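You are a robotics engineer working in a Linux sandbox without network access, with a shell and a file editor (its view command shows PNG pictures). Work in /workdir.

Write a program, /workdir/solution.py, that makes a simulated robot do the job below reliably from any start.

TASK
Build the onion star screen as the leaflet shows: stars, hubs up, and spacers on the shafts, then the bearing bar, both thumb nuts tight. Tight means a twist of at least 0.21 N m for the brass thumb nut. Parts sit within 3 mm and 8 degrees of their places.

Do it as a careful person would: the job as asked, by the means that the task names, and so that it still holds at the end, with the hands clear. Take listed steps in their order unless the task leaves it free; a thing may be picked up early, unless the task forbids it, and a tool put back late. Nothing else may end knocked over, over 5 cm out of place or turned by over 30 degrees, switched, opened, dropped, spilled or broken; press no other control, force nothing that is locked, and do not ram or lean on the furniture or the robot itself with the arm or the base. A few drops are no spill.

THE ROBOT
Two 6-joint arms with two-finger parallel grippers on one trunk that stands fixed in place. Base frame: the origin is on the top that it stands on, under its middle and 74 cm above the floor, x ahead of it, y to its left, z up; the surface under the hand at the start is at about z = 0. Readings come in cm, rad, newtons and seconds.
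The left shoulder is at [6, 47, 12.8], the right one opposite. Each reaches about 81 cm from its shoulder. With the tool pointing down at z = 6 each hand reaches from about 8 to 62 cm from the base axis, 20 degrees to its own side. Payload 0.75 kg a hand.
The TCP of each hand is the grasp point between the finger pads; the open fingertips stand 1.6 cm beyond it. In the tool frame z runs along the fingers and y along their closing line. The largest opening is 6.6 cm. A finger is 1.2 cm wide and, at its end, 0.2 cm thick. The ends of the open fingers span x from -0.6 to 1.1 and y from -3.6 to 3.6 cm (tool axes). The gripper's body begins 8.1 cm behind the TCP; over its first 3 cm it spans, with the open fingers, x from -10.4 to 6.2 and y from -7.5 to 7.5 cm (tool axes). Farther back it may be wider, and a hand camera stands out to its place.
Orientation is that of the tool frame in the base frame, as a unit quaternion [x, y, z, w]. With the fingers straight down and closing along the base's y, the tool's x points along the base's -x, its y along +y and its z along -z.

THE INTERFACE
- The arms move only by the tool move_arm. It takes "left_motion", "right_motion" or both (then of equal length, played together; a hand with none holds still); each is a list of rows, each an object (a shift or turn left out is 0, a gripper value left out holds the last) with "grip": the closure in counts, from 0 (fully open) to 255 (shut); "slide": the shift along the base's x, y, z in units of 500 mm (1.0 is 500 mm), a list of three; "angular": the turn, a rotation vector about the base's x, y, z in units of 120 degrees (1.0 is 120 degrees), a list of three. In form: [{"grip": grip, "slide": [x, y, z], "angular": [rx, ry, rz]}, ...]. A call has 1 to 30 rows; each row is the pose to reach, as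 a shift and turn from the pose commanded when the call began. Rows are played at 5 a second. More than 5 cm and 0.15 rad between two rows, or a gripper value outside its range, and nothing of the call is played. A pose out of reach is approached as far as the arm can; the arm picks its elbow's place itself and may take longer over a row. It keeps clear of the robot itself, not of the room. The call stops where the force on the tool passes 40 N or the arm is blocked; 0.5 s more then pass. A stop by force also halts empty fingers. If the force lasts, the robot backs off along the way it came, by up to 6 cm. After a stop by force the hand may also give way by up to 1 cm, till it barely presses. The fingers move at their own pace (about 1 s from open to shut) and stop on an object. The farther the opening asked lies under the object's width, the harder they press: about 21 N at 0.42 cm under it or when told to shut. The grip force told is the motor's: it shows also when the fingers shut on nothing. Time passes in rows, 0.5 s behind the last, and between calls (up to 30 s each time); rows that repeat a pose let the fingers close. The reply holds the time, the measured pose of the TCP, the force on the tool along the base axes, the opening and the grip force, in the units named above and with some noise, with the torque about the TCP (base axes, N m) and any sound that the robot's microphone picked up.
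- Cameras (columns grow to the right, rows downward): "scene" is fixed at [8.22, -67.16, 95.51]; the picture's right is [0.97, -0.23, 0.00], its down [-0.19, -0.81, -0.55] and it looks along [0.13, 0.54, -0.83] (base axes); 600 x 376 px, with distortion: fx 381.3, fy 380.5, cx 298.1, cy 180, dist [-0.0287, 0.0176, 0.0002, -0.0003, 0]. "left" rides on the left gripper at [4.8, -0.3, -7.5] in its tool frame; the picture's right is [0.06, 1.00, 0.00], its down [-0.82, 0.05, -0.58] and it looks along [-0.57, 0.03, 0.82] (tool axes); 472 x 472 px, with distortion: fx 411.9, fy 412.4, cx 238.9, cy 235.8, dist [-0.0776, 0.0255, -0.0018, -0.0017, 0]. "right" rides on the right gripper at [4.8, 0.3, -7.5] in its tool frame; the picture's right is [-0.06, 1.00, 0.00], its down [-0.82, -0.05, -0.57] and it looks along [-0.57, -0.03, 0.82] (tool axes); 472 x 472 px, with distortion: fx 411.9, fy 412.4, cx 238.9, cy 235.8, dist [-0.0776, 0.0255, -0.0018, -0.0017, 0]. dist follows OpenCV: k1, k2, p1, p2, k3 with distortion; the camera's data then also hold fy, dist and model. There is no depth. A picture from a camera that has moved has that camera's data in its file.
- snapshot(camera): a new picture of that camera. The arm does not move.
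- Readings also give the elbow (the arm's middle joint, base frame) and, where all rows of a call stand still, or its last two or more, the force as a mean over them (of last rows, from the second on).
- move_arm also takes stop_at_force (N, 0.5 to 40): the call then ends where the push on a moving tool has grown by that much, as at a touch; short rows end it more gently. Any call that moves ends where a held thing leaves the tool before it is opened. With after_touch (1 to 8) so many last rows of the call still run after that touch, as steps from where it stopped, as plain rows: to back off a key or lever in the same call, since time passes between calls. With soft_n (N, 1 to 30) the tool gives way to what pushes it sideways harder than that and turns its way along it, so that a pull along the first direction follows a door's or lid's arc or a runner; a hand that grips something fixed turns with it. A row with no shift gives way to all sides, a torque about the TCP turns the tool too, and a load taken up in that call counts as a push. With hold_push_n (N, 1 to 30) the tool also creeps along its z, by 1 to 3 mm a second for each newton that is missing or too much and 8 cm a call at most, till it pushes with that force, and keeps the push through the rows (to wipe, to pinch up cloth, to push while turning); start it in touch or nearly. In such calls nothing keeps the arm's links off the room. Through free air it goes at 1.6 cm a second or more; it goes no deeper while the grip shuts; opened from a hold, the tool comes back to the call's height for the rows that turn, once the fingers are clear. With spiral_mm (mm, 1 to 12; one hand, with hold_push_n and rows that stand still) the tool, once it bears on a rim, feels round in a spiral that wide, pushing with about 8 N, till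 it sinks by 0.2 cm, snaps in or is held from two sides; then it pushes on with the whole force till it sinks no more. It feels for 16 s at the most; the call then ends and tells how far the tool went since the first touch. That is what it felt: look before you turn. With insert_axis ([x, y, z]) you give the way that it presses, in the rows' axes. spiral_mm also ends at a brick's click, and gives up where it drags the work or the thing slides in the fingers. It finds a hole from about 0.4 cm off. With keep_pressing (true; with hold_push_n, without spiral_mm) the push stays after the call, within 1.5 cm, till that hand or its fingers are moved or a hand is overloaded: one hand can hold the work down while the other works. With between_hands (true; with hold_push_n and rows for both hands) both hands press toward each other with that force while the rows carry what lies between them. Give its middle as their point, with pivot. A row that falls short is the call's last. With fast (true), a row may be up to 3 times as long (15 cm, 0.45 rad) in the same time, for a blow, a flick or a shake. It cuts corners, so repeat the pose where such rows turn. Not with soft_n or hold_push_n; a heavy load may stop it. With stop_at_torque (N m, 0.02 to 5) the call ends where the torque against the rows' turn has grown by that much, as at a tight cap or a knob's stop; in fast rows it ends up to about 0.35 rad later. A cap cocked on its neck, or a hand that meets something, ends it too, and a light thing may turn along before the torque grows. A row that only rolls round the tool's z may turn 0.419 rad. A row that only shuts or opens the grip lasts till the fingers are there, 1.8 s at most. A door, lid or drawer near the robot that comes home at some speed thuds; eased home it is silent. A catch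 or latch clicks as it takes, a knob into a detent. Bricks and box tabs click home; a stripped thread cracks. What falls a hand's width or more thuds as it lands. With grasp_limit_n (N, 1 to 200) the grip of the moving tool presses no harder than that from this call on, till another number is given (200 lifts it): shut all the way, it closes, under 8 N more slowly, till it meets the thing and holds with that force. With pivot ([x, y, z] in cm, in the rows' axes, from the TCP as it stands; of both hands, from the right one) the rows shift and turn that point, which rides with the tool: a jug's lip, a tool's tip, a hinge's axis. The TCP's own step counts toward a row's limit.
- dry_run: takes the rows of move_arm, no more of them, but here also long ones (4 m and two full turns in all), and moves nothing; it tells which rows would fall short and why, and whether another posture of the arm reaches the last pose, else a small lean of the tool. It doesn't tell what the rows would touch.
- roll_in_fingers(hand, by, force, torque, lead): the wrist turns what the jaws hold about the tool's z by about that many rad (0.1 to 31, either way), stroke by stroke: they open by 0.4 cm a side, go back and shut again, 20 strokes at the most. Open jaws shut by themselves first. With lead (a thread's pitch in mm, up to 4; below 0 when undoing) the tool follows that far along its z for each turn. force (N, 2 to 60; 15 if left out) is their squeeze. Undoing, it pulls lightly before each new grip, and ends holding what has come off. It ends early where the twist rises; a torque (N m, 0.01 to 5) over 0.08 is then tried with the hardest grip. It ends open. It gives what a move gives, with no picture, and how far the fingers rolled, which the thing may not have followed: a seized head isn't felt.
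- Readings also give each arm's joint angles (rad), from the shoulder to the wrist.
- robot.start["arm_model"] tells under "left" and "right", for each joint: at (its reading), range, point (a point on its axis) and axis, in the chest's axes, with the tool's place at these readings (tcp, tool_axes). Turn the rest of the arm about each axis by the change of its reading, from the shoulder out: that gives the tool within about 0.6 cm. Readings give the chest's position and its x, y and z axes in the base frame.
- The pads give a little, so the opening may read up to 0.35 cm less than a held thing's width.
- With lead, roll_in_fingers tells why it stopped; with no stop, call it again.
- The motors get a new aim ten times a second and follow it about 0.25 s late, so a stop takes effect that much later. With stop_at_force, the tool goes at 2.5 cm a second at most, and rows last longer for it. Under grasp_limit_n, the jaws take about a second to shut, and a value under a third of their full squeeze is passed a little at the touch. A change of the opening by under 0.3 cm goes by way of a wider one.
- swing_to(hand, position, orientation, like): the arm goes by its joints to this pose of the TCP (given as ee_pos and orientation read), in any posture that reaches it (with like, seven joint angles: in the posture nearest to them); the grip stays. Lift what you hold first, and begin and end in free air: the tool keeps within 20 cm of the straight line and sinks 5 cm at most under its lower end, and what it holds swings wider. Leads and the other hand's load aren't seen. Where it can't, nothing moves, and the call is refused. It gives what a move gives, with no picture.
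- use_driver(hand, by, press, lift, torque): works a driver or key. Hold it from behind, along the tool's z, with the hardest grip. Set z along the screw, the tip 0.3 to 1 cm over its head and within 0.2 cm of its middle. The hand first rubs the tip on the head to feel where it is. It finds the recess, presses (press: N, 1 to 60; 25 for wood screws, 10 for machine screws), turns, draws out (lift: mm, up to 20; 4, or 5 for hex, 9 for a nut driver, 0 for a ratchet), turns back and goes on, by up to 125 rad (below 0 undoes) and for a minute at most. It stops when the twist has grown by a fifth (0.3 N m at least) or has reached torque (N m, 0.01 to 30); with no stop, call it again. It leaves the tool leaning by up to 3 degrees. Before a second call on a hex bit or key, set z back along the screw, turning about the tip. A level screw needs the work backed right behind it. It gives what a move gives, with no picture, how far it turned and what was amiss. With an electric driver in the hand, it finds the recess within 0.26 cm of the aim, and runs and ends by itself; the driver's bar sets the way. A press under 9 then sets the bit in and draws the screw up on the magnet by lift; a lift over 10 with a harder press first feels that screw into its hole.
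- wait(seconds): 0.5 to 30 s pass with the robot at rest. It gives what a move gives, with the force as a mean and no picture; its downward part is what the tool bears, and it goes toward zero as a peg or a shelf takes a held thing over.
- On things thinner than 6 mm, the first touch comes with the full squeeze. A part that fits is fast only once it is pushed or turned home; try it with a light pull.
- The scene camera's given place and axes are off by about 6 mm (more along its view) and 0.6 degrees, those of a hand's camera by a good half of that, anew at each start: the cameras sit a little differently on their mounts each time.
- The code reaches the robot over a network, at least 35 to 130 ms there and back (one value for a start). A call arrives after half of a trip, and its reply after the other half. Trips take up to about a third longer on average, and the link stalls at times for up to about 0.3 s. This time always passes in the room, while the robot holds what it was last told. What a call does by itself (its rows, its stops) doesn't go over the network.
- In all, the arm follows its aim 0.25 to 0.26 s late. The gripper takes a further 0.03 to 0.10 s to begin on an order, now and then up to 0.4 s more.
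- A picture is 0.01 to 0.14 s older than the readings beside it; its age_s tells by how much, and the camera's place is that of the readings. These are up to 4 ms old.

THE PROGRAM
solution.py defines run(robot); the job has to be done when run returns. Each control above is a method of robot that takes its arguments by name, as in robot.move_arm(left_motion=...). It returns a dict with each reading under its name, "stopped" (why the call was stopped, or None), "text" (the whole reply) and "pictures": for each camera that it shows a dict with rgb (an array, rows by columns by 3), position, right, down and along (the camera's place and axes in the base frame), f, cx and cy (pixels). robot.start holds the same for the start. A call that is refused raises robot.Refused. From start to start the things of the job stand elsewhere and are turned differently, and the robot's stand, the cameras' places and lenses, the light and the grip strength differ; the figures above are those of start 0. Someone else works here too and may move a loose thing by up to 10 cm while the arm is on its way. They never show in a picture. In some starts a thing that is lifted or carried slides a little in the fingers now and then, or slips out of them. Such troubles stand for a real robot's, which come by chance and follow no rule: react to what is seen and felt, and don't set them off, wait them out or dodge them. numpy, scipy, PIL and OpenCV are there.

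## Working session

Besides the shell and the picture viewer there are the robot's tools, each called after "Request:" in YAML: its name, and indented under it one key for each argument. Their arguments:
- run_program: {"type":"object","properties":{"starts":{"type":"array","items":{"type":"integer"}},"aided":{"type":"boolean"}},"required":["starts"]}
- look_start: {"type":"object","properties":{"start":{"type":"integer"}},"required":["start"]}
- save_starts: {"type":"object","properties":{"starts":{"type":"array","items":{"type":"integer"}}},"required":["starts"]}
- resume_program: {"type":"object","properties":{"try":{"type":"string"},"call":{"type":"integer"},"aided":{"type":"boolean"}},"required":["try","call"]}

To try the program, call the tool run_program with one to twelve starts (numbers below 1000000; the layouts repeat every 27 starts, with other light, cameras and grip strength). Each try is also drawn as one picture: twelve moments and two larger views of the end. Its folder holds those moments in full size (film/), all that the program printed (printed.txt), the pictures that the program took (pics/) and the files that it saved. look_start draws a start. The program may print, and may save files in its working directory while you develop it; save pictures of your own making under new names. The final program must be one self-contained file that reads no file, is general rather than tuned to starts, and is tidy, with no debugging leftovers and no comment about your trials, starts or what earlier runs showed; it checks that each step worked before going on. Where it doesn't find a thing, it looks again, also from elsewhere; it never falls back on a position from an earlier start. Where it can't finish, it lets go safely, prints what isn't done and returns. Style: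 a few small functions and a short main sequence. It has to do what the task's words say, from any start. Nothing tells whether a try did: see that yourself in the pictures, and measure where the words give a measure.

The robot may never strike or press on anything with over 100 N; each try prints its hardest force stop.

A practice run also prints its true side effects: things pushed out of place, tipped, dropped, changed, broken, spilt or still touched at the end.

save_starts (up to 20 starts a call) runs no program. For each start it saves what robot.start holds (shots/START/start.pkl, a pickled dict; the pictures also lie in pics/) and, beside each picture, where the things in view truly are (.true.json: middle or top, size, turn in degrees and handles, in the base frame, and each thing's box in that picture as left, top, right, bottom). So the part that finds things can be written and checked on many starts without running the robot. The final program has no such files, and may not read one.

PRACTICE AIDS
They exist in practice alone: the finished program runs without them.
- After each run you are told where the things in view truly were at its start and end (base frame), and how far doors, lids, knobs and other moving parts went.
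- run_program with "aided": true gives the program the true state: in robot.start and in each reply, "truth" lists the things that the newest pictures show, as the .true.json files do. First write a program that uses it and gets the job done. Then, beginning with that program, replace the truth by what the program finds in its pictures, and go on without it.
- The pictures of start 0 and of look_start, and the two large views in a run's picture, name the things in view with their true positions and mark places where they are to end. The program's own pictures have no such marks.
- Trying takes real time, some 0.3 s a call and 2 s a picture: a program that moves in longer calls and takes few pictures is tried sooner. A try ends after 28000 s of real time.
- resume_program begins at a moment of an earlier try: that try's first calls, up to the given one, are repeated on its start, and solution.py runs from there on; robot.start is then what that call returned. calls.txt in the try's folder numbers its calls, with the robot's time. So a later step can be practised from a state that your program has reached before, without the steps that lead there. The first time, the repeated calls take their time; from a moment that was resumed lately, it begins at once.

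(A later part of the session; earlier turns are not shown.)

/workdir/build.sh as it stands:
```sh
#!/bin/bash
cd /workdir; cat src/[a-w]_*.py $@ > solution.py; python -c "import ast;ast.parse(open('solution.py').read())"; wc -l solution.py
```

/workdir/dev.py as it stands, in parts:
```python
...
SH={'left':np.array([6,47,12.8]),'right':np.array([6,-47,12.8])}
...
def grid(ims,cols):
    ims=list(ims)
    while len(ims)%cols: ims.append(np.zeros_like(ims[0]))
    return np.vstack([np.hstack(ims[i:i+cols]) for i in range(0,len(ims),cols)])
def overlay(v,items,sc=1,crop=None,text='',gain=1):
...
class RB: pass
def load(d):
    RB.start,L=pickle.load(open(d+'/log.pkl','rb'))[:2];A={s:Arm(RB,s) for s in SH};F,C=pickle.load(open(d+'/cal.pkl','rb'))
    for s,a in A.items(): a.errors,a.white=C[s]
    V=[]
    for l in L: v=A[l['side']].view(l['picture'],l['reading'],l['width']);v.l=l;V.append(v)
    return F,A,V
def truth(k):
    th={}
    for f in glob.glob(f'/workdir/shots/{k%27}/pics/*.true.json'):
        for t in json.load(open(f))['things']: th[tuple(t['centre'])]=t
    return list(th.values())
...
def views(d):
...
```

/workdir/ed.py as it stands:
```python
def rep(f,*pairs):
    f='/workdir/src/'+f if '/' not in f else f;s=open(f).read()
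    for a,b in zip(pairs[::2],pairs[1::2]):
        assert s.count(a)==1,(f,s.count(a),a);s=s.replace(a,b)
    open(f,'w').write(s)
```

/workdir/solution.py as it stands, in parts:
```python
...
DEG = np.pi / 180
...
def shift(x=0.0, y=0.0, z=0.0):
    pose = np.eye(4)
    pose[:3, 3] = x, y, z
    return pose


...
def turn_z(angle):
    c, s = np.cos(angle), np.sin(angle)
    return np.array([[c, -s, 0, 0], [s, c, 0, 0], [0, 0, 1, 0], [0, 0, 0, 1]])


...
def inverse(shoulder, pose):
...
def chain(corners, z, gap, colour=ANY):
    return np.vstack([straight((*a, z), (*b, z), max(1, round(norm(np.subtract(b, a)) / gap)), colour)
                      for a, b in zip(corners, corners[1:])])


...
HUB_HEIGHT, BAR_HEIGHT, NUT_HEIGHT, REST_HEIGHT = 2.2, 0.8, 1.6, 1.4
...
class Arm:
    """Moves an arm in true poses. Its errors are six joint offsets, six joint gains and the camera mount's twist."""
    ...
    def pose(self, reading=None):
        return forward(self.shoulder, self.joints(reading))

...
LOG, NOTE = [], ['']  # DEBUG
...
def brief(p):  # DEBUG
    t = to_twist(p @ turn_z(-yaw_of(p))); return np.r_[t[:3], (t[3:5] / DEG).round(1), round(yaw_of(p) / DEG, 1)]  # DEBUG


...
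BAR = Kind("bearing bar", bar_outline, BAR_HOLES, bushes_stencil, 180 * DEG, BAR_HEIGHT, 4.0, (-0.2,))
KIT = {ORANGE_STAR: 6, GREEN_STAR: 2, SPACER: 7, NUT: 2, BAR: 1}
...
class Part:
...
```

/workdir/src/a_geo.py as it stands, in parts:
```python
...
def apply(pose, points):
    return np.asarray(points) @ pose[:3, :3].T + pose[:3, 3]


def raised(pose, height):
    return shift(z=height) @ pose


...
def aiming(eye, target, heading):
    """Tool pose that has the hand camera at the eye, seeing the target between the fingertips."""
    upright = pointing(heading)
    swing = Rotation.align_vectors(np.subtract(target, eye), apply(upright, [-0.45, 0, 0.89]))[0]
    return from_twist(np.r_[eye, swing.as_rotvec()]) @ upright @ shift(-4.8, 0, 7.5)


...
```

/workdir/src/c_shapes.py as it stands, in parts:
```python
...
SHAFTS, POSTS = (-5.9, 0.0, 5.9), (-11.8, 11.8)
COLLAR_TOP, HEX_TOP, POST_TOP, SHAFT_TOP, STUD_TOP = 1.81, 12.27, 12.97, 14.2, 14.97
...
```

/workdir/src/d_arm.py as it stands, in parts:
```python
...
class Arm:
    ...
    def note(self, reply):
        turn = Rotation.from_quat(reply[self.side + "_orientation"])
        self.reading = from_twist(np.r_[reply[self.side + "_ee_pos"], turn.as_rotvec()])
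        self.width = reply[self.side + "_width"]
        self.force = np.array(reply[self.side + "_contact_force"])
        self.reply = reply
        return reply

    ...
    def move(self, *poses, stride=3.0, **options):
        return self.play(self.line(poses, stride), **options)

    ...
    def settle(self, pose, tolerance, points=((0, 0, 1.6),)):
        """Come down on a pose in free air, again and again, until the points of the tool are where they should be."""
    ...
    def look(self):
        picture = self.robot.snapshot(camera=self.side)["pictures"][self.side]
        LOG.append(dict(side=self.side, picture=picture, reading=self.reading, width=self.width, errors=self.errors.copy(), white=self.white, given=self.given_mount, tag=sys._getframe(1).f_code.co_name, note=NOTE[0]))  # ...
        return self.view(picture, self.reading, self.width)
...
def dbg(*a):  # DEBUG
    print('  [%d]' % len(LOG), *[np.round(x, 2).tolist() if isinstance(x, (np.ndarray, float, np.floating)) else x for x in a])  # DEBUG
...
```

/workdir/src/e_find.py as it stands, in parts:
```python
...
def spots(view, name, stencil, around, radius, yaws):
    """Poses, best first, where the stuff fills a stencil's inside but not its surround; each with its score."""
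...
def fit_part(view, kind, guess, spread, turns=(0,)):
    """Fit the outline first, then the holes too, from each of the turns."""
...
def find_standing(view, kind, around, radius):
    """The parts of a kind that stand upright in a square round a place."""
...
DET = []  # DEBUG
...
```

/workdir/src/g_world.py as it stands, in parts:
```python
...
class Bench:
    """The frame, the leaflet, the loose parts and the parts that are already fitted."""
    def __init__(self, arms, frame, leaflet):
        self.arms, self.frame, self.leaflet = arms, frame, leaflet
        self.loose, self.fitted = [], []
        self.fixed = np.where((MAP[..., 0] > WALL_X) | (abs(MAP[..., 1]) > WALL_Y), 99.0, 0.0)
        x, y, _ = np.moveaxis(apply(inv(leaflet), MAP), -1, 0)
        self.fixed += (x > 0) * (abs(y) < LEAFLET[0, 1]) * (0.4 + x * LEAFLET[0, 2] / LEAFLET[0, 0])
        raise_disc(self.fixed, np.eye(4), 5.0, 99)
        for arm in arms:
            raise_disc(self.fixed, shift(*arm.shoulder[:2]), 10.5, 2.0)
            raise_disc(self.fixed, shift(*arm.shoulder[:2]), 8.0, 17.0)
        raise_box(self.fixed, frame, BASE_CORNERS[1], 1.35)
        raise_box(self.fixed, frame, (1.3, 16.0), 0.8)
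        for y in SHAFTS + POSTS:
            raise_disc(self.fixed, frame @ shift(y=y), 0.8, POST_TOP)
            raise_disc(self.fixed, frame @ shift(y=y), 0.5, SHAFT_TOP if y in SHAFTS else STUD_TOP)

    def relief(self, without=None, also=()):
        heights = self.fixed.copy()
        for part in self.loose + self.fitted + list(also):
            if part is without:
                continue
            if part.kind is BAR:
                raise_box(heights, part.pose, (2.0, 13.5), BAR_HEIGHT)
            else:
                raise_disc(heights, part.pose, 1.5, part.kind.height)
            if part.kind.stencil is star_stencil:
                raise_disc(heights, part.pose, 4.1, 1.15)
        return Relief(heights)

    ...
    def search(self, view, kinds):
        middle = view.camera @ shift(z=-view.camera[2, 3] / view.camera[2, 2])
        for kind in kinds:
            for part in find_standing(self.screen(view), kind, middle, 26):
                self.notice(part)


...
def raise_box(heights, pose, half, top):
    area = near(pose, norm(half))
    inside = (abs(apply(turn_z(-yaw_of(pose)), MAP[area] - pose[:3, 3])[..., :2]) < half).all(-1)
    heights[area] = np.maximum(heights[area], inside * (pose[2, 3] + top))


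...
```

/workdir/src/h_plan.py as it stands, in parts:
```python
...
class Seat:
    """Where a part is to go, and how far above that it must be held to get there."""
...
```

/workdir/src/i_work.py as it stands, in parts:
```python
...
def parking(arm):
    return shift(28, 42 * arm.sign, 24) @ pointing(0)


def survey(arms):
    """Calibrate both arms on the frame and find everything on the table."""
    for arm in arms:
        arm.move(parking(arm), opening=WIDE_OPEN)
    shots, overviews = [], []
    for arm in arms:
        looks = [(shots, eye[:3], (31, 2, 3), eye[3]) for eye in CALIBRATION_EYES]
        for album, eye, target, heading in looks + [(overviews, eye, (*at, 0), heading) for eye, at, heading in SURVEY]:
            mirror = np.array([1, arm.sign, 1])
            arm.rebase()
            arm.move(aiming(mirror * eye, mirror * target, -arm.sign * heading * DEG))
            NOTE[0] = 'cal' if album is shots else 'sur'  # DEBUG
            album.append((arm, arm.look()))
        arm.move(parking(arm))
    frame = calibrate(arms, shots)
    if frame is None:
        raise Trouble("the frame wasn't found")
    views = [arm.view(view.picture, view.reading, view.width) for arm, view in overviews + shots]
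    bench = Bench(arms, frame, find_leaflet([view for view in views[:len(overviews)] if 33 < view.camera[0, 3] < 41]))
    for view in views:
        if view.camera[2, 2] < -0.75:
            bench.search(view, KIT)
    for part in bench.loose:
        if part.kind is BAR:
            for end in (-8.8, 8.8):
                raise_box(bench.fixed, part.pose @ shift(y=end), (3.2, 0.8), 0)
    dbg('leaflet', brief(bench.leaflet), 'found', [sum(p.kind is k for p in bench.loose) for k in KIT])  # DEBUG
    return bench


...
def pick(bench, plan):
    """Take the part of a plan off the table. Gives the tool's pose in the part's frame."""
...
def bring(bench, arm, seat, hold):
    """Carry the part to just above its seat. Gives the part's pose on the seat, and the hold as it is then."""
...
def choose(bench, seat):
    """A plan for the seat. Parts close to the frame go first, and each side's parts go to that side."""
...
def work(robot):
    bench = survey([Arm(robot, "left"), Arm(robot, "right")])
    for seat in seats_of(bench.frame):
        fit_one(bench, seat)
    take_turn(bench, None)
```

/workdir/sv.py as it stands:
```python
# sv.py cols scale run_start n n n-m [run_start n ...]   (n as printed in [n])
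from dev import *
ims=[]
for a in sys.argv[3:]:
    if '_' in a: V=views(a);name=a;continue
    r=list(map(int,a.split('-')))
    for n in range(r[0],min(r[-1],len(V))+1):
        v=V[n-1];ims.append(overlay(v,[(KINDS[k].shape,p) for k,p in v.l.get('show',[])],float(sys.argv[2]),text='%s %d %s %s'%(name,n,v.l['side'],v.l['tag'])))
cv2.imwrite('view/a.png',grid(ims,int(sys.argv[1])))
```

View /workdir/view/a.png

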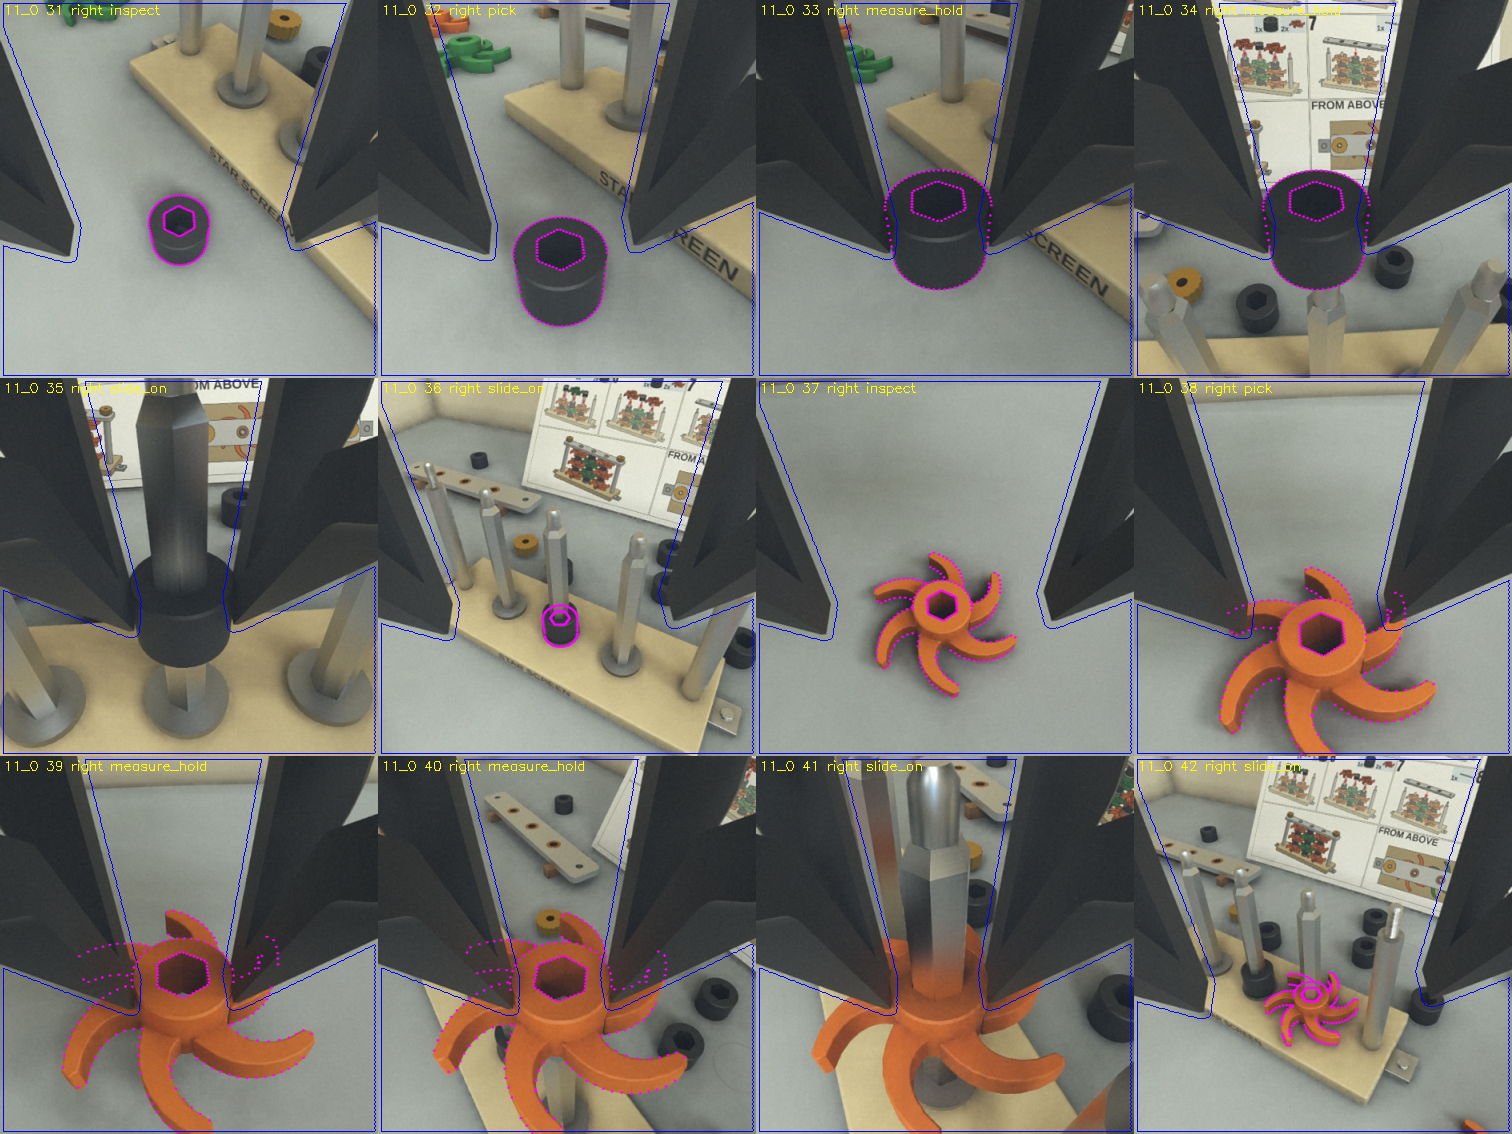

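View /workdir/start0/pics/000_scene.png

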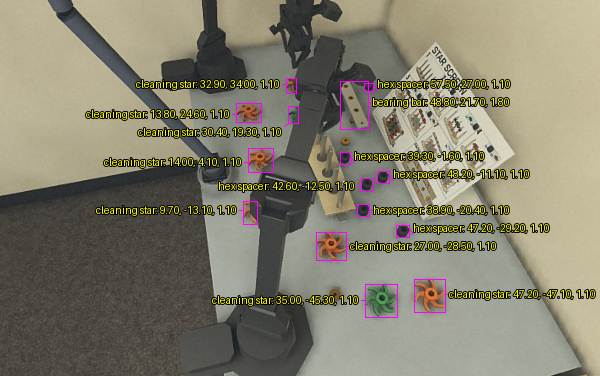

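```bash
cd /workdir && cat runs/011_start0/calls.txt | sed -n 60,130p | cut -c1-160; python - <<'E'
from dev import *
for t in truth(0): print(t)
E
```

```text
60 95.0 s move_arm
61 95.1 s snapshot
62 97.3 s move_arm
63 97.4 s snapshot
64 99.2 s move_arm
65 126.1 s move_arm
66 126.2 s snapshot
67 128.6 s move_arm
68 131.1 s move_arm
69 132.7 s move_arm
70 132.7 s snapshot
71 134.4 s move_arm
72 136.4 s move_arm
73 138.0 s move_arm
74 138.1 s snapshot
75 142.8 s move_arm
76 142.8 s snapshot
77 144.5 s move_arm
78 146.2 s move_arm
79 147.8 s move_arm
80 149.2 s move_arm
81 150.8 s move_arm
82 152.4 s move_arm
83 154.0 s move_arm
84 155.6 s move_arm
85 157.2 s move_arm
86 157.3 s snapshot
87 159.3 s move_arm
88 161.3 s move_arm
89 164.6 s move_arm
90 164.6 s snapshot
91 169.5 s move_arm
92 169.6 s snapshot
93 172.1 s move_arm
94 174.1 s move_arm
95 175.7 s move_arm
96 175.7 s snapshot
97 177.4 s move_arm
98 179.4 s move_arm
99 180.8 s move_arm
100 180.9 s snapshot
101 185.4 s move_arm
102 185.5 s snapshot
103 187.3 s move_arm
104 188.9 s move_arm
105 190.5 s move_arm
106 192.1 s move_arm
107 193.7 s move_arm
108 195.3 s move_arm
109 196.9 s move_arm
110 198.5 s move_arm
111 199.9 s move_arm
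112 201.3 s move_arm
113 202.7 s move_arm
114 204.1 s move_arm
115 204.2 s snapshot
116 206.2 s move_arm
117 208.0 s move_arm
118 211.5 s move_arm
119 211.6 s snapshot
120 215.3 s move_arm
121 218.0 s move_arm
122 218.0 s snapshot
123 220.5 s move_arm
124 222.5 s move_arm
125 224.1 s move_arm
126 224.2 s snapshot
{'name': 'cleaning star', 'centre': [13.8, 24.6, 1.1], 'size': [7.4, 8.3, 2.2], 'yaw': 81.0, 'tilt': 0, 'foot_top_z': [0.0, 2.2]}
{'name': 'hex spacer', 'centre': [38.9, -20.4, 1.1], 'size': [3.0, 3.0, 2.2], 'yaw': 113.0, 'tilt': 0, 'foot_top_z': [0.0, 2.2]}
{'name': 'cleaning star', 'centre': [9.7, -13.1, 1.1], 'size': [7.4, 8.3, 2.2], 'yaw': 162.0, 'tilt': 0, 'foot_top_z': [0.0, 2.2]}
{'name': 'hex spacer', 'centre': [23.1, -5.9, 1.1], 'size': [3.0, 3.0, 2.2], 'yaw': 88.0, 'tilt': 0, 'foot_top_z': [0.0, 2.2], 'box': [-3, -7, 32, -1]}
{'name': 'cleaning star', 'centre': [30.4, 19.3, 1.1], 'size': [7.4, 8.3, 2.2], 'yaw': -176.0, 'tilt': 0, 'foot_top_z': [0.0, 2.2], 'box': [261, 59, 353, 143]}
{'name': 'hex spacer', 'centre': [42.6, -12.5, 1.1], 'size': [3.0, 3.0, 2.2], 'yaw': -20.0, 'tilt': 0, 'foot_top_z': [0.0, 2.2]}
{'name': 'cleaning star', 'centre': [47.2, -47.1, 1.1], 'size': [7.4, 8.3, 2.2], 'yaw': -90.0, 'tilt': 0, 'foot_top_z': [0.0, 2.2]}
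{'name': 'hex spacer', 'centre': [48.2, -11.1, 1.1], 'size': [3.0, 3.0, 2.2], 'yaw': -115.0, 'tilt': 0, 'foot_top_z': [0.0, 2.2]}
{'name': 'cleaning star', 'centre': [14.0, 4.1, 1.1], 'size': [7.4, 8.3, 2.2], 'yaw': 159.0, 'tilt': 0, 'foot_top_z': [0.0, 2.2]}
{'name': 'hex spacer', 'centre': [57.5, 27.0, 1.1], 'size': [3.0, 3.0, 2.2], 'yaw': -88.0, 'tilt': 0, 'foot_top_z': [0.0, 2.2], 'box': [310, 316, 337, 345]}
{'name': 'cleaning star', 'centre': [35.0, -45.3, 1.1], 'size': [7.4, 8.3, 2.2], 'yaw': -33.0, 'tilt': 0, 'foot_top_z': [0.0, 2.2]}
{'name': 'hex spacer', 'centre': [47.2, -29.2, 1.1], 'size': [3.0, 3.0, 2.2], 'yaw': 58.0, 'tilt': 0, 'foot_top_z': [0.0, 2.2]}
{'name': 'cleaning star', 'centre': [27.0, -28.5, 1.1], 'size': [7.4, 8.3, 2.2], 'yaw': 58.0, 'tilt': 0, 'foot_top_z': [0.0, 2.2]}
{'name': 'hex spacer', 'centre': [39.3, -1.6, 1.1], 'size': [3.0, 3.0, 2.2], 'yaw': -29.0, 'tilt': 0, 'foot_top_z': [0.0, 2.2]}
{'name': 'cleaning star', 'centre': [32.9, 34.0, 1.1], 'size': [7.4, 8.3, 2.2], 'yaw': 151.0, 'tilt': 0, 'foot_top_z': [0.0, 2.2], 'box': [405, 103, 482, 175]}
{'name': 'bearing bar', 'centre': [48.8, 21.7, 1.8], 'size': [27.0, 4.0, 0.8], 'yaw': -90.0, 'tilt': 0, 'foot_top_z': [1.4, 2.2], 'box': [174, 247, 409, 302]}
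```

```bash
cd /workdir && ls view; python - <<'E'
import pickle,cv2,numpy as np
s,L=pickle.load(open('runs/006_start0/log.pkl','rb'))[:2] if 0 else (None,None)
d=pickle.load(open('runs/006_start0/log.pkl','rb'))
print(type(d),len(d))
L=d if isinstance(d,list) else d[1]
print([ (i,l.get('tag')) for i,l in enumerate(L)] if isinstance(L[0],dict) else [type(x) for x in L[0]])
E
```

```text
a.png
b.png
lay.png
scenes0.png
scenes1.png
scenes2.png
<class 'list'> 48
[(0, 'hand'), (1, 'hand'), (2, 'hand'), (3, 'hand'), (4, 'hand'), (5, 'hand'), (6, 'hand'), (7, 'hand'), (8, 'hand'), (9, 'hand'), (10, 'hand'), (11, 'hand'), (12, 'hand'), (13, 'hand'), (14, 'hand'), (15, 'hand'), (16, 'hand'), (17, 'hand'), (18, 'bar'), (19, 'bar'), (20, 'bar'), (21, 'bar'), (22, 'finger'), (23, 'finger'), (24, 'finger'), (25, 'finger'), (26, 'finger'), (27, 'finger'), (28, 'star'), (29, 'star'), (30, 'star'), (31, 'star'), (32, 'spacer'), (33, 'spacer'), (34, 'nut'), (35, 'nut'), (36, 'pre'), (37, 'down'), (38, 'shut'), (39, 'up'), (40, 'pre'), (41, 'down'), (42, 'shut'), (43, 'up'), (44, 'pre'), (45, 'down'), (46, 'shut'), (47, 'up')]
```

```bash
cd /workdir && python - <<'E'
from dev import *
L=pickle.load(open('runs/006_start0/log.pkl','rb'))
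print(L[0].keys())
def rgb(l):
    for k,v in l.items():
        if isinstance(v,dict) and 'rgb' in v: return v['rgb']
        if k=='rgb': return v
ims=[rgb(L[i])[::-1,::-1,::-1] for i in (18,19,20,21,34,35)]
cv2.imwrite('view/a.png',grid(ims,3))
E
```

```text
dict_keys(['tag', 'side', 'cam', 'pose', 'width'])
```

View /workdir/view/a.png

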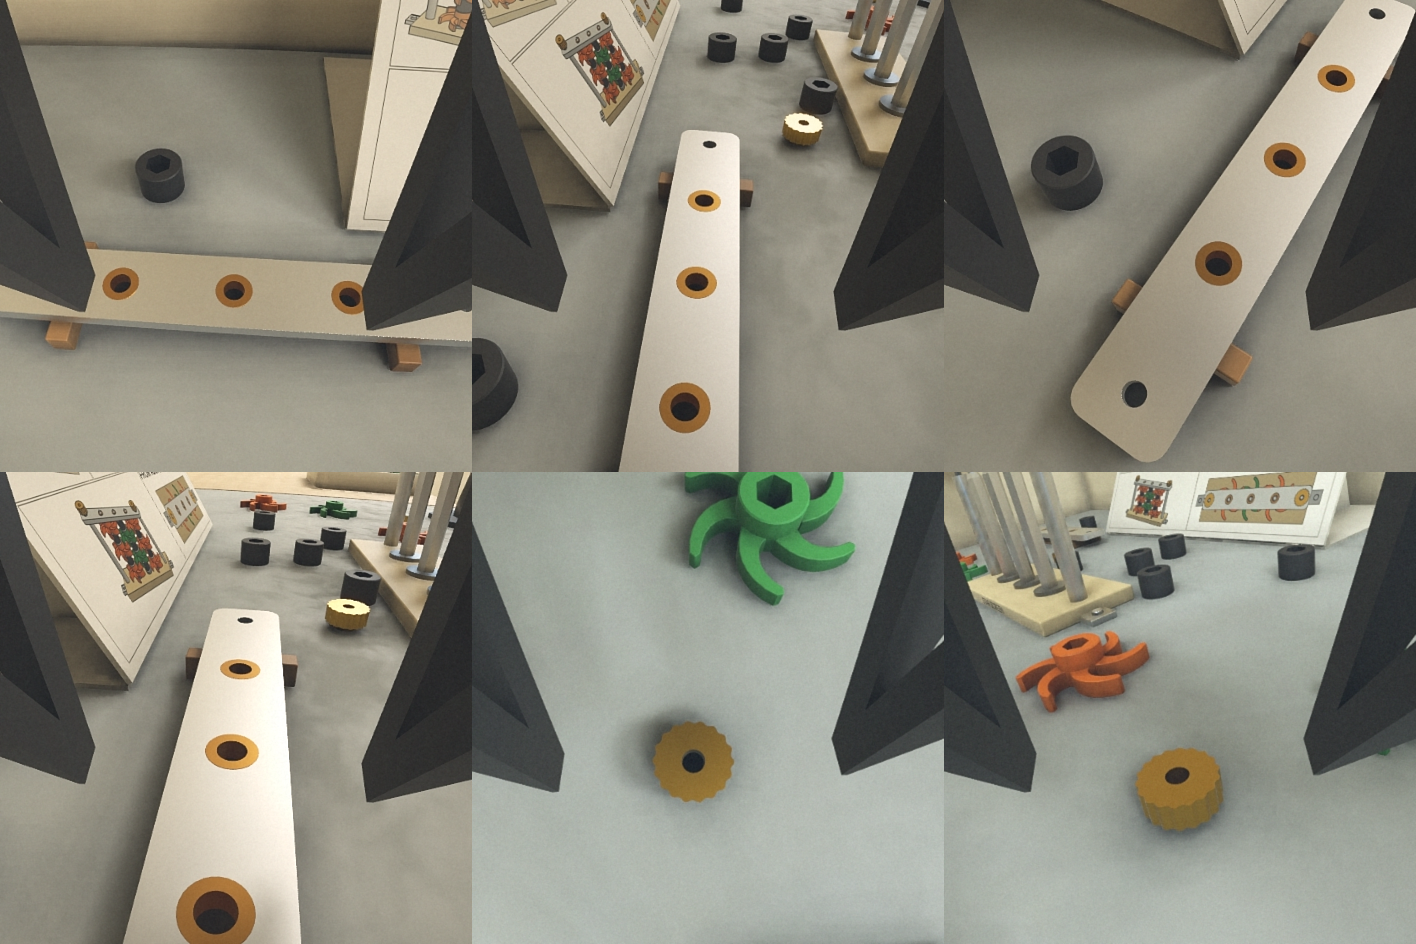

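```bash
cd /workdir && cat > src/w_debug.py <<'E'
CALLS, CHECKS, RESUME = [0], [], [None]  # DEBUG
class Counting:  # DEBUG
    def __init__(s, r): s.r, s.start, s.Refused = r, r.start, r.Refused  # DEBUG
    def __getattr__(s, n):  # DEBUG
        def g(**k):  # DEBUG
            reply = getattr(s.r, n)(**k); CALLS[0] += 1; return reply  # DEBUG
        return g  # DEBUG
def SHOW(kind, pose):  # DEBUG
    if LOG: LOG[-1].setdefault('show', []).append((kind.name, pose))  # DEBUG
def CHECK(bench, name, **extra):  # DEBUG
    pack = lambda parts: [dict(vars(p), kind=p.kind.name) for p in parts]  # DEBUG
    CHECKS.append(pickle.loads(pickle.dumps(dict(name=name, call=CALLS[0], extra=extra, arms=[{k: v for k, v in vars(a).items() if k not in ('robot', 'reply')} for a in bench.arms], bench={k: pack(v) if k in ('loose', 'fitted') else v for k, v in vars(bench).items() if k not in ('arms', 'fixed')}))))  # DEBUG
    print('CHECK', len(CHECKS) - 1, name, 'call', CALLS[0])  # DEBUG
def RESTORE(robot, c=None):  # DEBUG
    c, arms = c or RESUME[0], []  # DEBUG
    for state in c['arms']: a = Arm.__new__(Arm); vars(a).update(state, robot=robot, reply=robot.start); arms.append(a)  # DEBUG
    bench, kinds = Bench(arms, c['bench']['frame'], c['bench']['leaflet']), {k.name: k for k in KIT}  # DEBUG
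    vars(bench).update({k: [Part(**dict(p, kind=kinds[p['kind']])) for p in v] if k in ('loose', 'fitted') else v for k, v in c['bench'].items()})  # DEBUG
    CALLS[0] = c['call']  # DEBUG
    return bench  # DEBUG
def run(robot):  # DEBUG
    import traceback  # DEBUG
    try:  # DEBUG
        work(Counting(robot))  # DEBUG
    except Exception:  # DEBUG
        print(traceback.format_exc())  # DEBUG
    for l in LOG: l['picture'] = {k: v for k, v in l['picture'].items() if k != 'rgb'} | {'png': cv2.imencode('.png', l['picture']['rgb'])[1]}  # DEBUG
    pickle.dump((robot.start, LOG, CHECKS), open('log.pkl', 'wb'))  # DEBUG
E
cat > resume.py <<'E'
# resume.py run_start check [extra files]: builds solution.py that starts from a checkpoint
import pickle,sys,os,base64,zlib,glob
r,s=sys.argv[1].split('_');d=glob.glob('/workdir/runs/%03d_start%s'%(int(r),s))[0]
C=pickle.load(open(d+'/checks.pkl','rb')) if os.path.exists(d+'/checks.pkl') else pickle.load(open(d+'/log.pkl','rb'))[2]
c=C[int(sys.argv[2])]
open('/tmp/res.py','w').write('import base64,zlib\nRESUME[0]=pickle.loads(zlib.decompress(base64.b64decode(%r)))\n'%base64.b64encode(zlib.compress(pickle.dumps(c))))
os.system('./build.sh /tmp/res.py '+' '.join(sys.argv[3:]));print(os.path.basename(d),'call',c['call'],c['name'])
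E
python - <<'E'
from ed import rep
rep('g_world.py',"self.loose, self.fitted = [], []","self.loose, self.fitted, self.rests = [], [], []",
"""        heights = self.fixed.copy()
""","""        heights = self.fixed.copy()
        for rest in self.rests:
            raise_box(heights, rest, (3.3, 0.7), REST_HEIGHT)
""")
rep('i_work.py',"""    for part in bench.loose:
        if part.kind is BAR:
            for end in (-8.8, 8.8):
                raise_box(bench.fixed, part.pose @ shift(y=end), (3.2, 0.8), 0)
""","""    bench.rests = [part.pose @ shift(0, y, -REST_HEIGHT) for part in bench.loose if part.kind is BAR for y in (-8.5, 8.5)]
""")
rep('/workdir/dev.py',"""    RB.start,L=pickle.load(open(d+'/log.pkl','rb'))[:2];A={s:Arm(RB,s) for s in SH}
    class VV""","""    L=pickle.load(open(d+'/log.pkl','rb'))[1];RB.start=pickle.load(open('/workdir/shots/0/start.pkl','rb'));A={s:Arm(RB,s) for s in SH}
    class VV""")
E
export OMP_NUM_THREADS=1; python - <<'E'
from dev import *
for k in (0,5,12,24): 
    s=pickle.load(open(f'shots/{k}/start.pkl','rb'));print([np.add(s['arm_model'][x]['point'][1],s['chest position']) for x in SH])
V=views('11_0');vs=[V[i] for i in range(30)];arms=list(V.arms.values())
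for a in arms: print(a.errors,a.white)
F=shift(32.32,-5.92)@turn_z(.38*DEG)
b=Bench(arms,F,shift(54.4,-5.6))
for v in vs:
    if v.camera[2,2]<-.75: b.search(v,KIT)
bar=[p for p in b.loose if p.kind is BAR][0]
b.rests=[bar.pose@shift(0,y,-1.4) for y in (-8.5,8.5)]
for a in arms: a.goal=inverse(a.shoulder,parking(a));a.way=np.zeros(6)
CALLS[0]=64;CHECK(b,'survey');pickle.dump(CHECKS,open('runs/011_start0/checks.pkl','wb'))
for p in b.loose: print(p.kind.name,brief(p.pose))
rest=lambda e: np.vstack([chain(np.array([(1,-1),(1,1),(-1,1),(-1,-1),(1,-1)])*[3.3,.7],1.4,.3)])
cv2.imwrite('view/a.png',grid([overlay(vs[i],[(rest,r) for r in b.rests],1.6) for i in (11,12)],2))
E
```

```text
[array([ 6.  , 47.01, 12.81]), array([  6.  , -46.99,  12.81])]
[array([ 6.01, 47.  , 12.8 ]), array([  6.01, -47.  ,  12.8 ])]
[array([ 6.01, 47.  , 12.79]), array([  6.01, -47.  ,  12.79])]
[array([ 5.97, 47.  , 12.83]), array([  5.97, -47.  ,  12.83])]
[ 0.02  -0.008  0.005 -0.047  0.023 -0.065  0.002  0.003 -0.001 -0.003 -0.001 -0.001  0.022  0.056  0.211  0.005 -0.003 -0.004] [161. 158. 144.]
[-0.022 -0.004  0.011  0.07  -0.007 -0.06   0.001  0.002 -0.001  0.     0.001  0.001 -0.159 -0.285  0.2    0.002 -0.001 -0.002] [146. 152. 143.]
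CHECK 0 survey call 64
orange star [32.357 34.086  0.366  0.     0.     0.9  ]
spacer [57.216 27.235 -0.138 -0.    -0.     7.6  ]
orange star [13.48  24.617  0.162  0.     0.    51.3  ]
green star [29.995 19.459 -0.213 -0.     0.1   33.9  ]
orange star [  9.387 -12.956   0.049   0.     -0.     11.4  ]
orange star [13.72   4.183  0.006  0.     0.     9.2  ]
spacer [22.94  -5.826 -0.177  0.    -0.    57.4  ]
spacer [ 38.621 -20.184  -0.241   0.     -0.     26.   ]
spacer [39.127 -1.415 -0.051  0.     0.     3.7  ]
thumb nut [41.418  4.835 -0.391 -0.     0.     0.   ]
bearing bar [48.391 21.89   1.579  0.1   -0.2    0.1  ]
spacer [ 42.408 -12.387  -0.144  -0.      0.     10.5  ]
spacer [ 48.05  -10.967  -0.245  -0.     -0.     36.4  ]
orange star [ 46.938 -46.81    0.043   0.      0.      0.1  ]
orange star [ 26.768 -28.404   0.354   0.      0.     28.2  ]
green star [ 34.74  -45.009   0.064   0.     -0.1    -3.1  ]
spacer [ 47.016 -29.089  -0.192  -0.1    -0.     27.5  ]
thumb nut [ 23.825 -41.344  -0.323   0.1     0.1    -0.   ]
```

View /workdir/view/a.png

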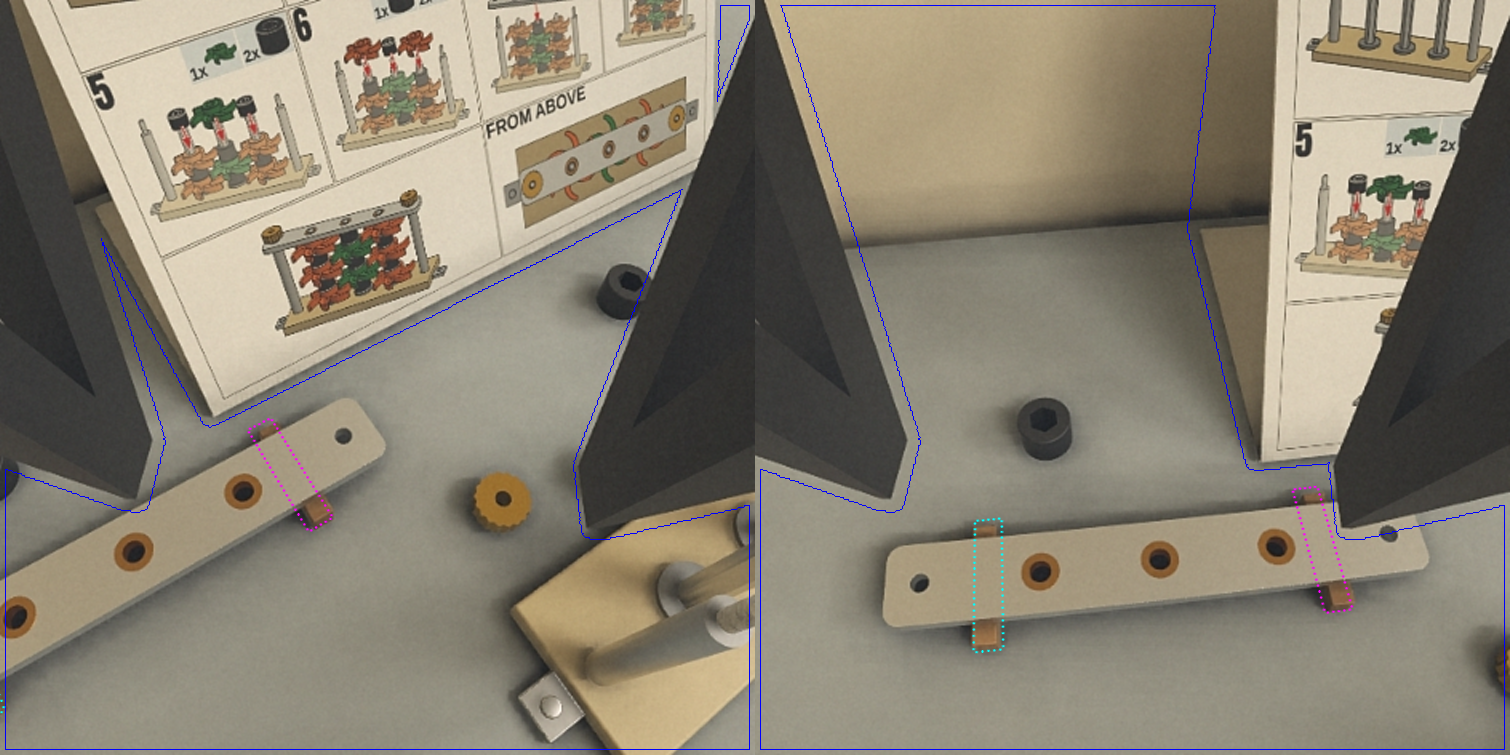

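```bash
cd /workdir && cat > src/x_bar1.py <<'E'
def work(robot):
    bench = RESTORE(robot)
    left, right = bench.arms
    seat = Seat(BAR, raised(bench.frame, POST_TOP), STUD_TOP - POST_TOP + 1)
    plan = choose(bench, seat)
    arm = plan.arm
    hold = pick(bench, plan)
    pose, hold = bring(bench, arm, seat, hold)
    right.move(aiming((20, -24, 19), (32, -12, 14), 45 * DEG))
    right.look()
    CHECK(bench, 'above', pose=pose, hold=hold)
    def at(height, x=0, y=0, turn=0):
        return raised(pose, height - pose[2, 3]) @ shift(x, y) @ turn_z(turn) @ hold
    ends = apply(inv(hold), [(0, y, 0) for y in POSTS])
    def tell(tag):
        dbg(tag, apply(inv(pose) @ arm.pose(), ends) - [(0, y, -POST_TOP) for y in POSTS], arm.force)
    arm.settle(at(STUD_TOP + 0.4), 0.1, ends)
    tell('set'); right.look(); arm.look()
    for h in (14.5, 14.0, 13.5, 12.8):
        arm.move(at(h), stride=0.3); right.look(); tell(h)
    arm.look()
E
python resume.py 11_0 0 src/x_bar1.py
```

```text
1164 solution.py
011_start0 call 64 survey
```

Request:
resume_program:
  try: "011_start0"
  call: 64

```text
start 0: the program ran to its end; ended at 109 s after 3 calls; force stops 0; side effects: none; picture: runs/012_start0/film.png
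truly, at the start (base frame, cm): cleaning star middle [13.8, 24.6, 1.1], turned 81.0 degrees; hex spacer middle [38.9, -20.4, 1.1], turned 113.0 degrees; cleaning star middle [9.7, -13.1, 1.1], turned 162.0 degrees; hex spacer middle [23.1, -5.9, 1.1], turned 88.0 degrees; cleaning star middle [30.4, 19.3, 1.1], turned -176.0 degrees; hex spacer middle [42.6, -12.5, 1.1], turned -20.0 degrees; cleaning star middle [47.2, -47.1, 1.1], turned -90.0 degrees; hex spacer middle [48.2, -11.1, 1.1], turned -115.0 degrees; cleaning star middle [14.0, 4.1, 1.1], turned 159.0 degrees; hex spacer middle [57.5, 27.0, 1.1], turned -88.0 degrees; cleaning star middle [35.0, -45.3, 1.1], turned -33.0 degrees; hex spacer middle [47.2, -29.2, 1.1], turned 58.0 degrees; cleaning star middle [27.0, -28.5, 1.1], turned 58.0 degrees; hex spacer middle [39.3, -1.6, 1.1], turned -29.0 degrees; cleaning star middle [32.9, 34.0, 1.1], turned 151.0 degrees; bearing bar middle [48.8, 21.7, 1.8], turned -90.0 degrees
truly, at the end (base frame, cm): cleaning star middle [13.8, 24.6, 1.1], turned 81.0 degrees; hex spacer middle [38.9, -20.4, 1.1], turned 113.0 degrees; cleaning star middle [9.7, -13.1, 1.1], turned 162.0 degrees; hex spacer middle [23.1, -5.9, 1.1], turned 88.0 degrees; cleaning star middle [30.4, 19.3, 1.1], turned -176.0 degrees; hex spacer middle [42.6, -12.5, 1.1], turned -20.0 degrees; cleaning star middle [47.2, -47.1, 1.1], turned -90.0 degrees; hex spacer middle [48.2, -11.1, 1.1], turned -115.0 degrees; cleaning star middle [14.0, 4.1, 1.1], turned 159.0 degrees; hex spacer middle [57.5, 27.0, 1.1], turned -88.0 degrees; cleaning star middle [35.0, -45.3, 1.1], turned -33.0 degrees; hex spacer middle [47.2, -29.2, 1.1], turned 58.0 degrees; cleaning star middle [27.0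, -28.5, 1.1], turned 58.0 degrees; hex spacer middle [39.3, -1.6, 1.1], turned -29.0 degrees; cleaning star middle [32.9, 34.0, 1.1], turned 151.0 degrees; bearing bar middle [48.8, 21.7, 1.8], turned -90.0 degrees
Traceback (most recent call last):
  File "solution.py", line 1137, in run
    work(Counting(robot))  # DEBUG
    ~~~~^^^^^^^^^^^^^^^^^
  File "solution.py", line 1150, in work
    hold = pick(bench, plan)
  File "solution.py", line 995, in pick
    inspect(bench, arm, part, yaw_of(part.pose @ plan.hold))
    ~~~~~~~^^^^^^^^^^^^^^^^^^^^^^^^^^^^^^^^^^^^^^^^^^^^^^^^^
  File "solution.py", line 973, in inspect
    raise Trouble(f"the {part.kind.name} isn't where it was")
<run_path>.Trouble: the bearing bar isn't where it was
```

```bash
cd /workdir && export OMP_NUM_THREADS=1; python - <<'E'
from dev import *
V=views('12_0');v=V[0];P=shift(48.39,21.89,1.58)
print(find_standing(v,BAR,P,14));print([(d[1],d[2],brief(d[3])) for d in DET])
print([(s,brief(p)) for s,p in spots(v,BAR.name,BAR.stencil,raised(P,.6),14,np.arange(0,np.pi,5*DEG))])
f=fit_part(v,BAR,P,[1,1,.2,.004,.004,.3]);print(f.support,brief(f.pose))
cv2.imwrite('view/a.png',grid([overlay(v,[],1.5),overlay(v,[(BAR.shape,f.pose)],1.5)],2))
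E
cat runs/012_start0/calls.txt | tail -4
```

```text
[]
[]
[(np.float32(0.22677128), array([54.19, 25.29,  2.18,  0.  ,  0.  , 70.  ])), (np.float32(0.22277255), array([ 51.99,  32.09,   2.18,   0.  ,   0.  , 145.  ])), (np.float32(0.21801516), array([48.59, 27.29,  2.18,  0.  ,  0.  , 70.  ])), (np.float32(0.21682185), array([ 43.79,  23.89,   2.18,   0.  ,   0.  , 125.  ])), (np.float32(0.21630375), array([45.19, 32.09,  2.18,  0.  ,  0.  , 35.  ]))]
0.9393024597432389 [48.647 22.126  1.75   0.2    0.     0.3  ]
64 99.2 s move_arm
65 103.3 s move_arm
66 108.4 s move_arm
67 108.5 s snapshot
```

View /workdir/view/a.png

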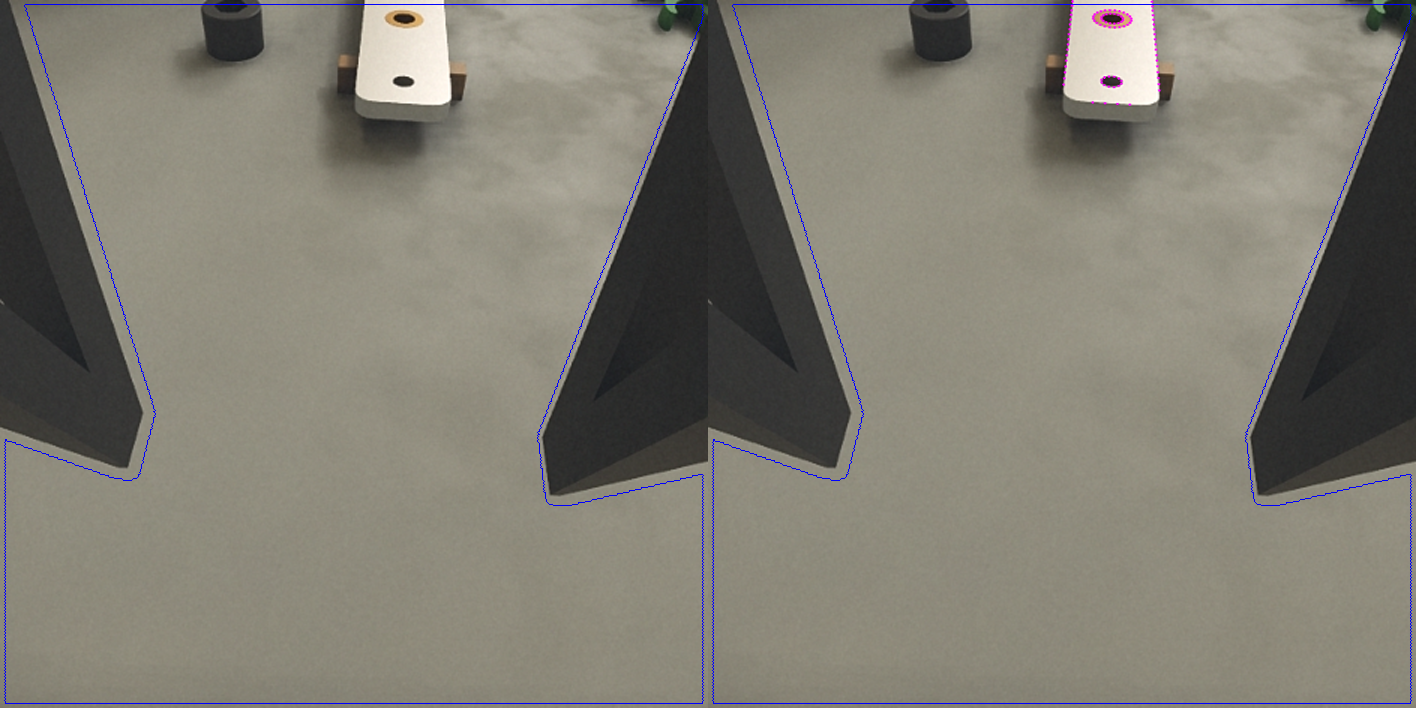

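```bash
cd /workdir && python - <<'E'
from ed import rep
rep('w_debug.py',"    CALLS[0] = c['call']  # DEBUG\n","    CALLS[0] = c['call']  # DEBUG\n    if 'left_ee_pos' in robot.start: [a.note(robot.start) for a in arms]  # DEBUG\n")
E
python resume.py 11_0 0 src/x_bar1.py
```

```text
1165 solution.py
011_start0 call 64 survey
```

Request:
resume_program:
  try: "011_start0"
  call: 64

```text
start 0: the program ran to its end; ended at 144 s after 33 calls; force stops 0; side effects: star bar is still touched; picture: runs/013_start0/film.png
truly, at the start (base frame, cm): cleaning star middle [13.8, 24.6, 1.1], turned 81.0 degrees; hex spacer middle [38.9, -20.4, 1.1], turned 113.0 degrees; cleaning star middle [9.7, -13.1, 1.1], turned 162.0 degrees; hex spacer middle [23.1, -5.9, 1.1], turned 88.0 degrees; cleaning star middle [30.4, 19.3, 1.1], turned -176.0 degrees; hex spacer middle [42.6, -12.5, 1.1], turned -20.0 degrees; cleaning star middle [47.2, -47.1, 1.1], turned -90.0 degrees; hex spacer middle [48.2, -11.1, 1.1], turned -115.0 degrees; cleaning star middle [14.0, 4.1, 1.1], turned 159.0 degrees; hex spacer middle [57.5, 27.0, 1.1], turned -88.0 degrees; cleaning star middle [35.0, -45.3, 1.1], turned -33.0 degrees; hex spacer middle [47.2, -29.2, 1.1], turned 58.0 degrees; cleaning star middle [27.0, -28.5, 1.1], turned 58.0 degrees; hex spacer middle [39.3, -1.6, 1.1], turned -29.0 degrees; cleaning star middle [32.9, 34.0, 1.1], turned 151.0 degrees; bearing bar middle [48.8, 21.7, 1.8], turned -90.0 degrees
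truly, at the end (base frame, cm): cleaning star middle [13.8, 24.6, 1.1], turned 81.0 degrees; hex spacer middle [38.9, -20.4, 1.1], turned 113.0 degrees; cleaning star middle [9.7, -13.1, 1.1], turned 162.0 degrees; cleaning star middle [30.4, 19.3, 1.1], turned -176.0 degrees; hex spacer middle [42.6, -12.5, 1.1], turned -20.0 degrees; cleaning star middle [47.2, -47.1, 1.1], turned -90.0 degrees; hex spacer middle [48.2, -11.1, 1.1], turned -115.0 degrees; cleaning star middle [14.0, 4.1, 1.1], turned 159.0 degrees; hex spacer middle [57.5, 27.0, 1.1], turned -88.0 degrees; cleaning star middle [35.0, -45.3, 1.1], turned -33.0 degrees; hex spacer middle [47.2, -29.2, 1.1], turned 58.0 degrees; cleaning star middle [27.0, -28.5, 1.1], turned 58.0 degrees; hex spacer middle [39.3, -1.6, 1.1], turned -29.0 degrees; cleaning star middle [32.9, 34.0, 1.1], turned 151.0 degrees; bearing bar middle [32.4, -6.1, 13.4], turned -90.0 degrees; brass thumb nut middle [41.5, 4.6, 0.8], turned 112.0 degrees
  [1] inspect [48.48, 21.82, 1.58, 0.2, -0.0, 0.1] moved [0.08, -0.07, 0.0] 0.87
  [1] plan left 2.03 heading -89.87 tilt 25.0
  [1] settle 1 [[-0.09, -0.15, 0.0]]
  [2] pre [0.01, 0.01, 0.0, 0.1, 0.0, -0.0] 0.97
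  [2] down [0.17, 0.1, -0.11] [2.0, 0.0, 3.7]
  [3] hold [0.01, 0.21, -0.02, -0.2, -0.0, -0.1] sup 0.93 w 3.97
  [4] hold [-0.01, 0.0, 0.0, 0.1, 0.0, -0.0] sup 0.73 w 3.97
CHECK 0 above call 79
  [5] settle 7 [[-0.05, 0.04, -0.08], [-0.06, 0.04, -0.06]]
  [5] set [[-0.05, 0.04, 15.29], [-0.06, 0.04, 15.31]] [4.8, -7.6, 1.1]
  [8] 14.5 [[-0.06, -0.05, 14.52], [-0.0, -0.05, 14.43]] [2.5, -3.7, 1.7]
  [9] 14.0 [[-0.02, 0.03, 13.48], [-0.06, 0.03, 13.43]] [4.6, -8.1, 0.9]
  [10] 13.5 [[-0.04, 0.01, 13.25], [-0.05, 0.01, 13.18]] [3.9, -6.3, 0.3]
  [11] 12.8 [[-0.01, -0.09, 13.17], [-0.03, -0.1, 12.8]] [-1.4, 2.5, 1.1]
```

```bash
cd /workdir; python sv.py 4 0.8 13_0 1-12
```

```text
(no output)
```

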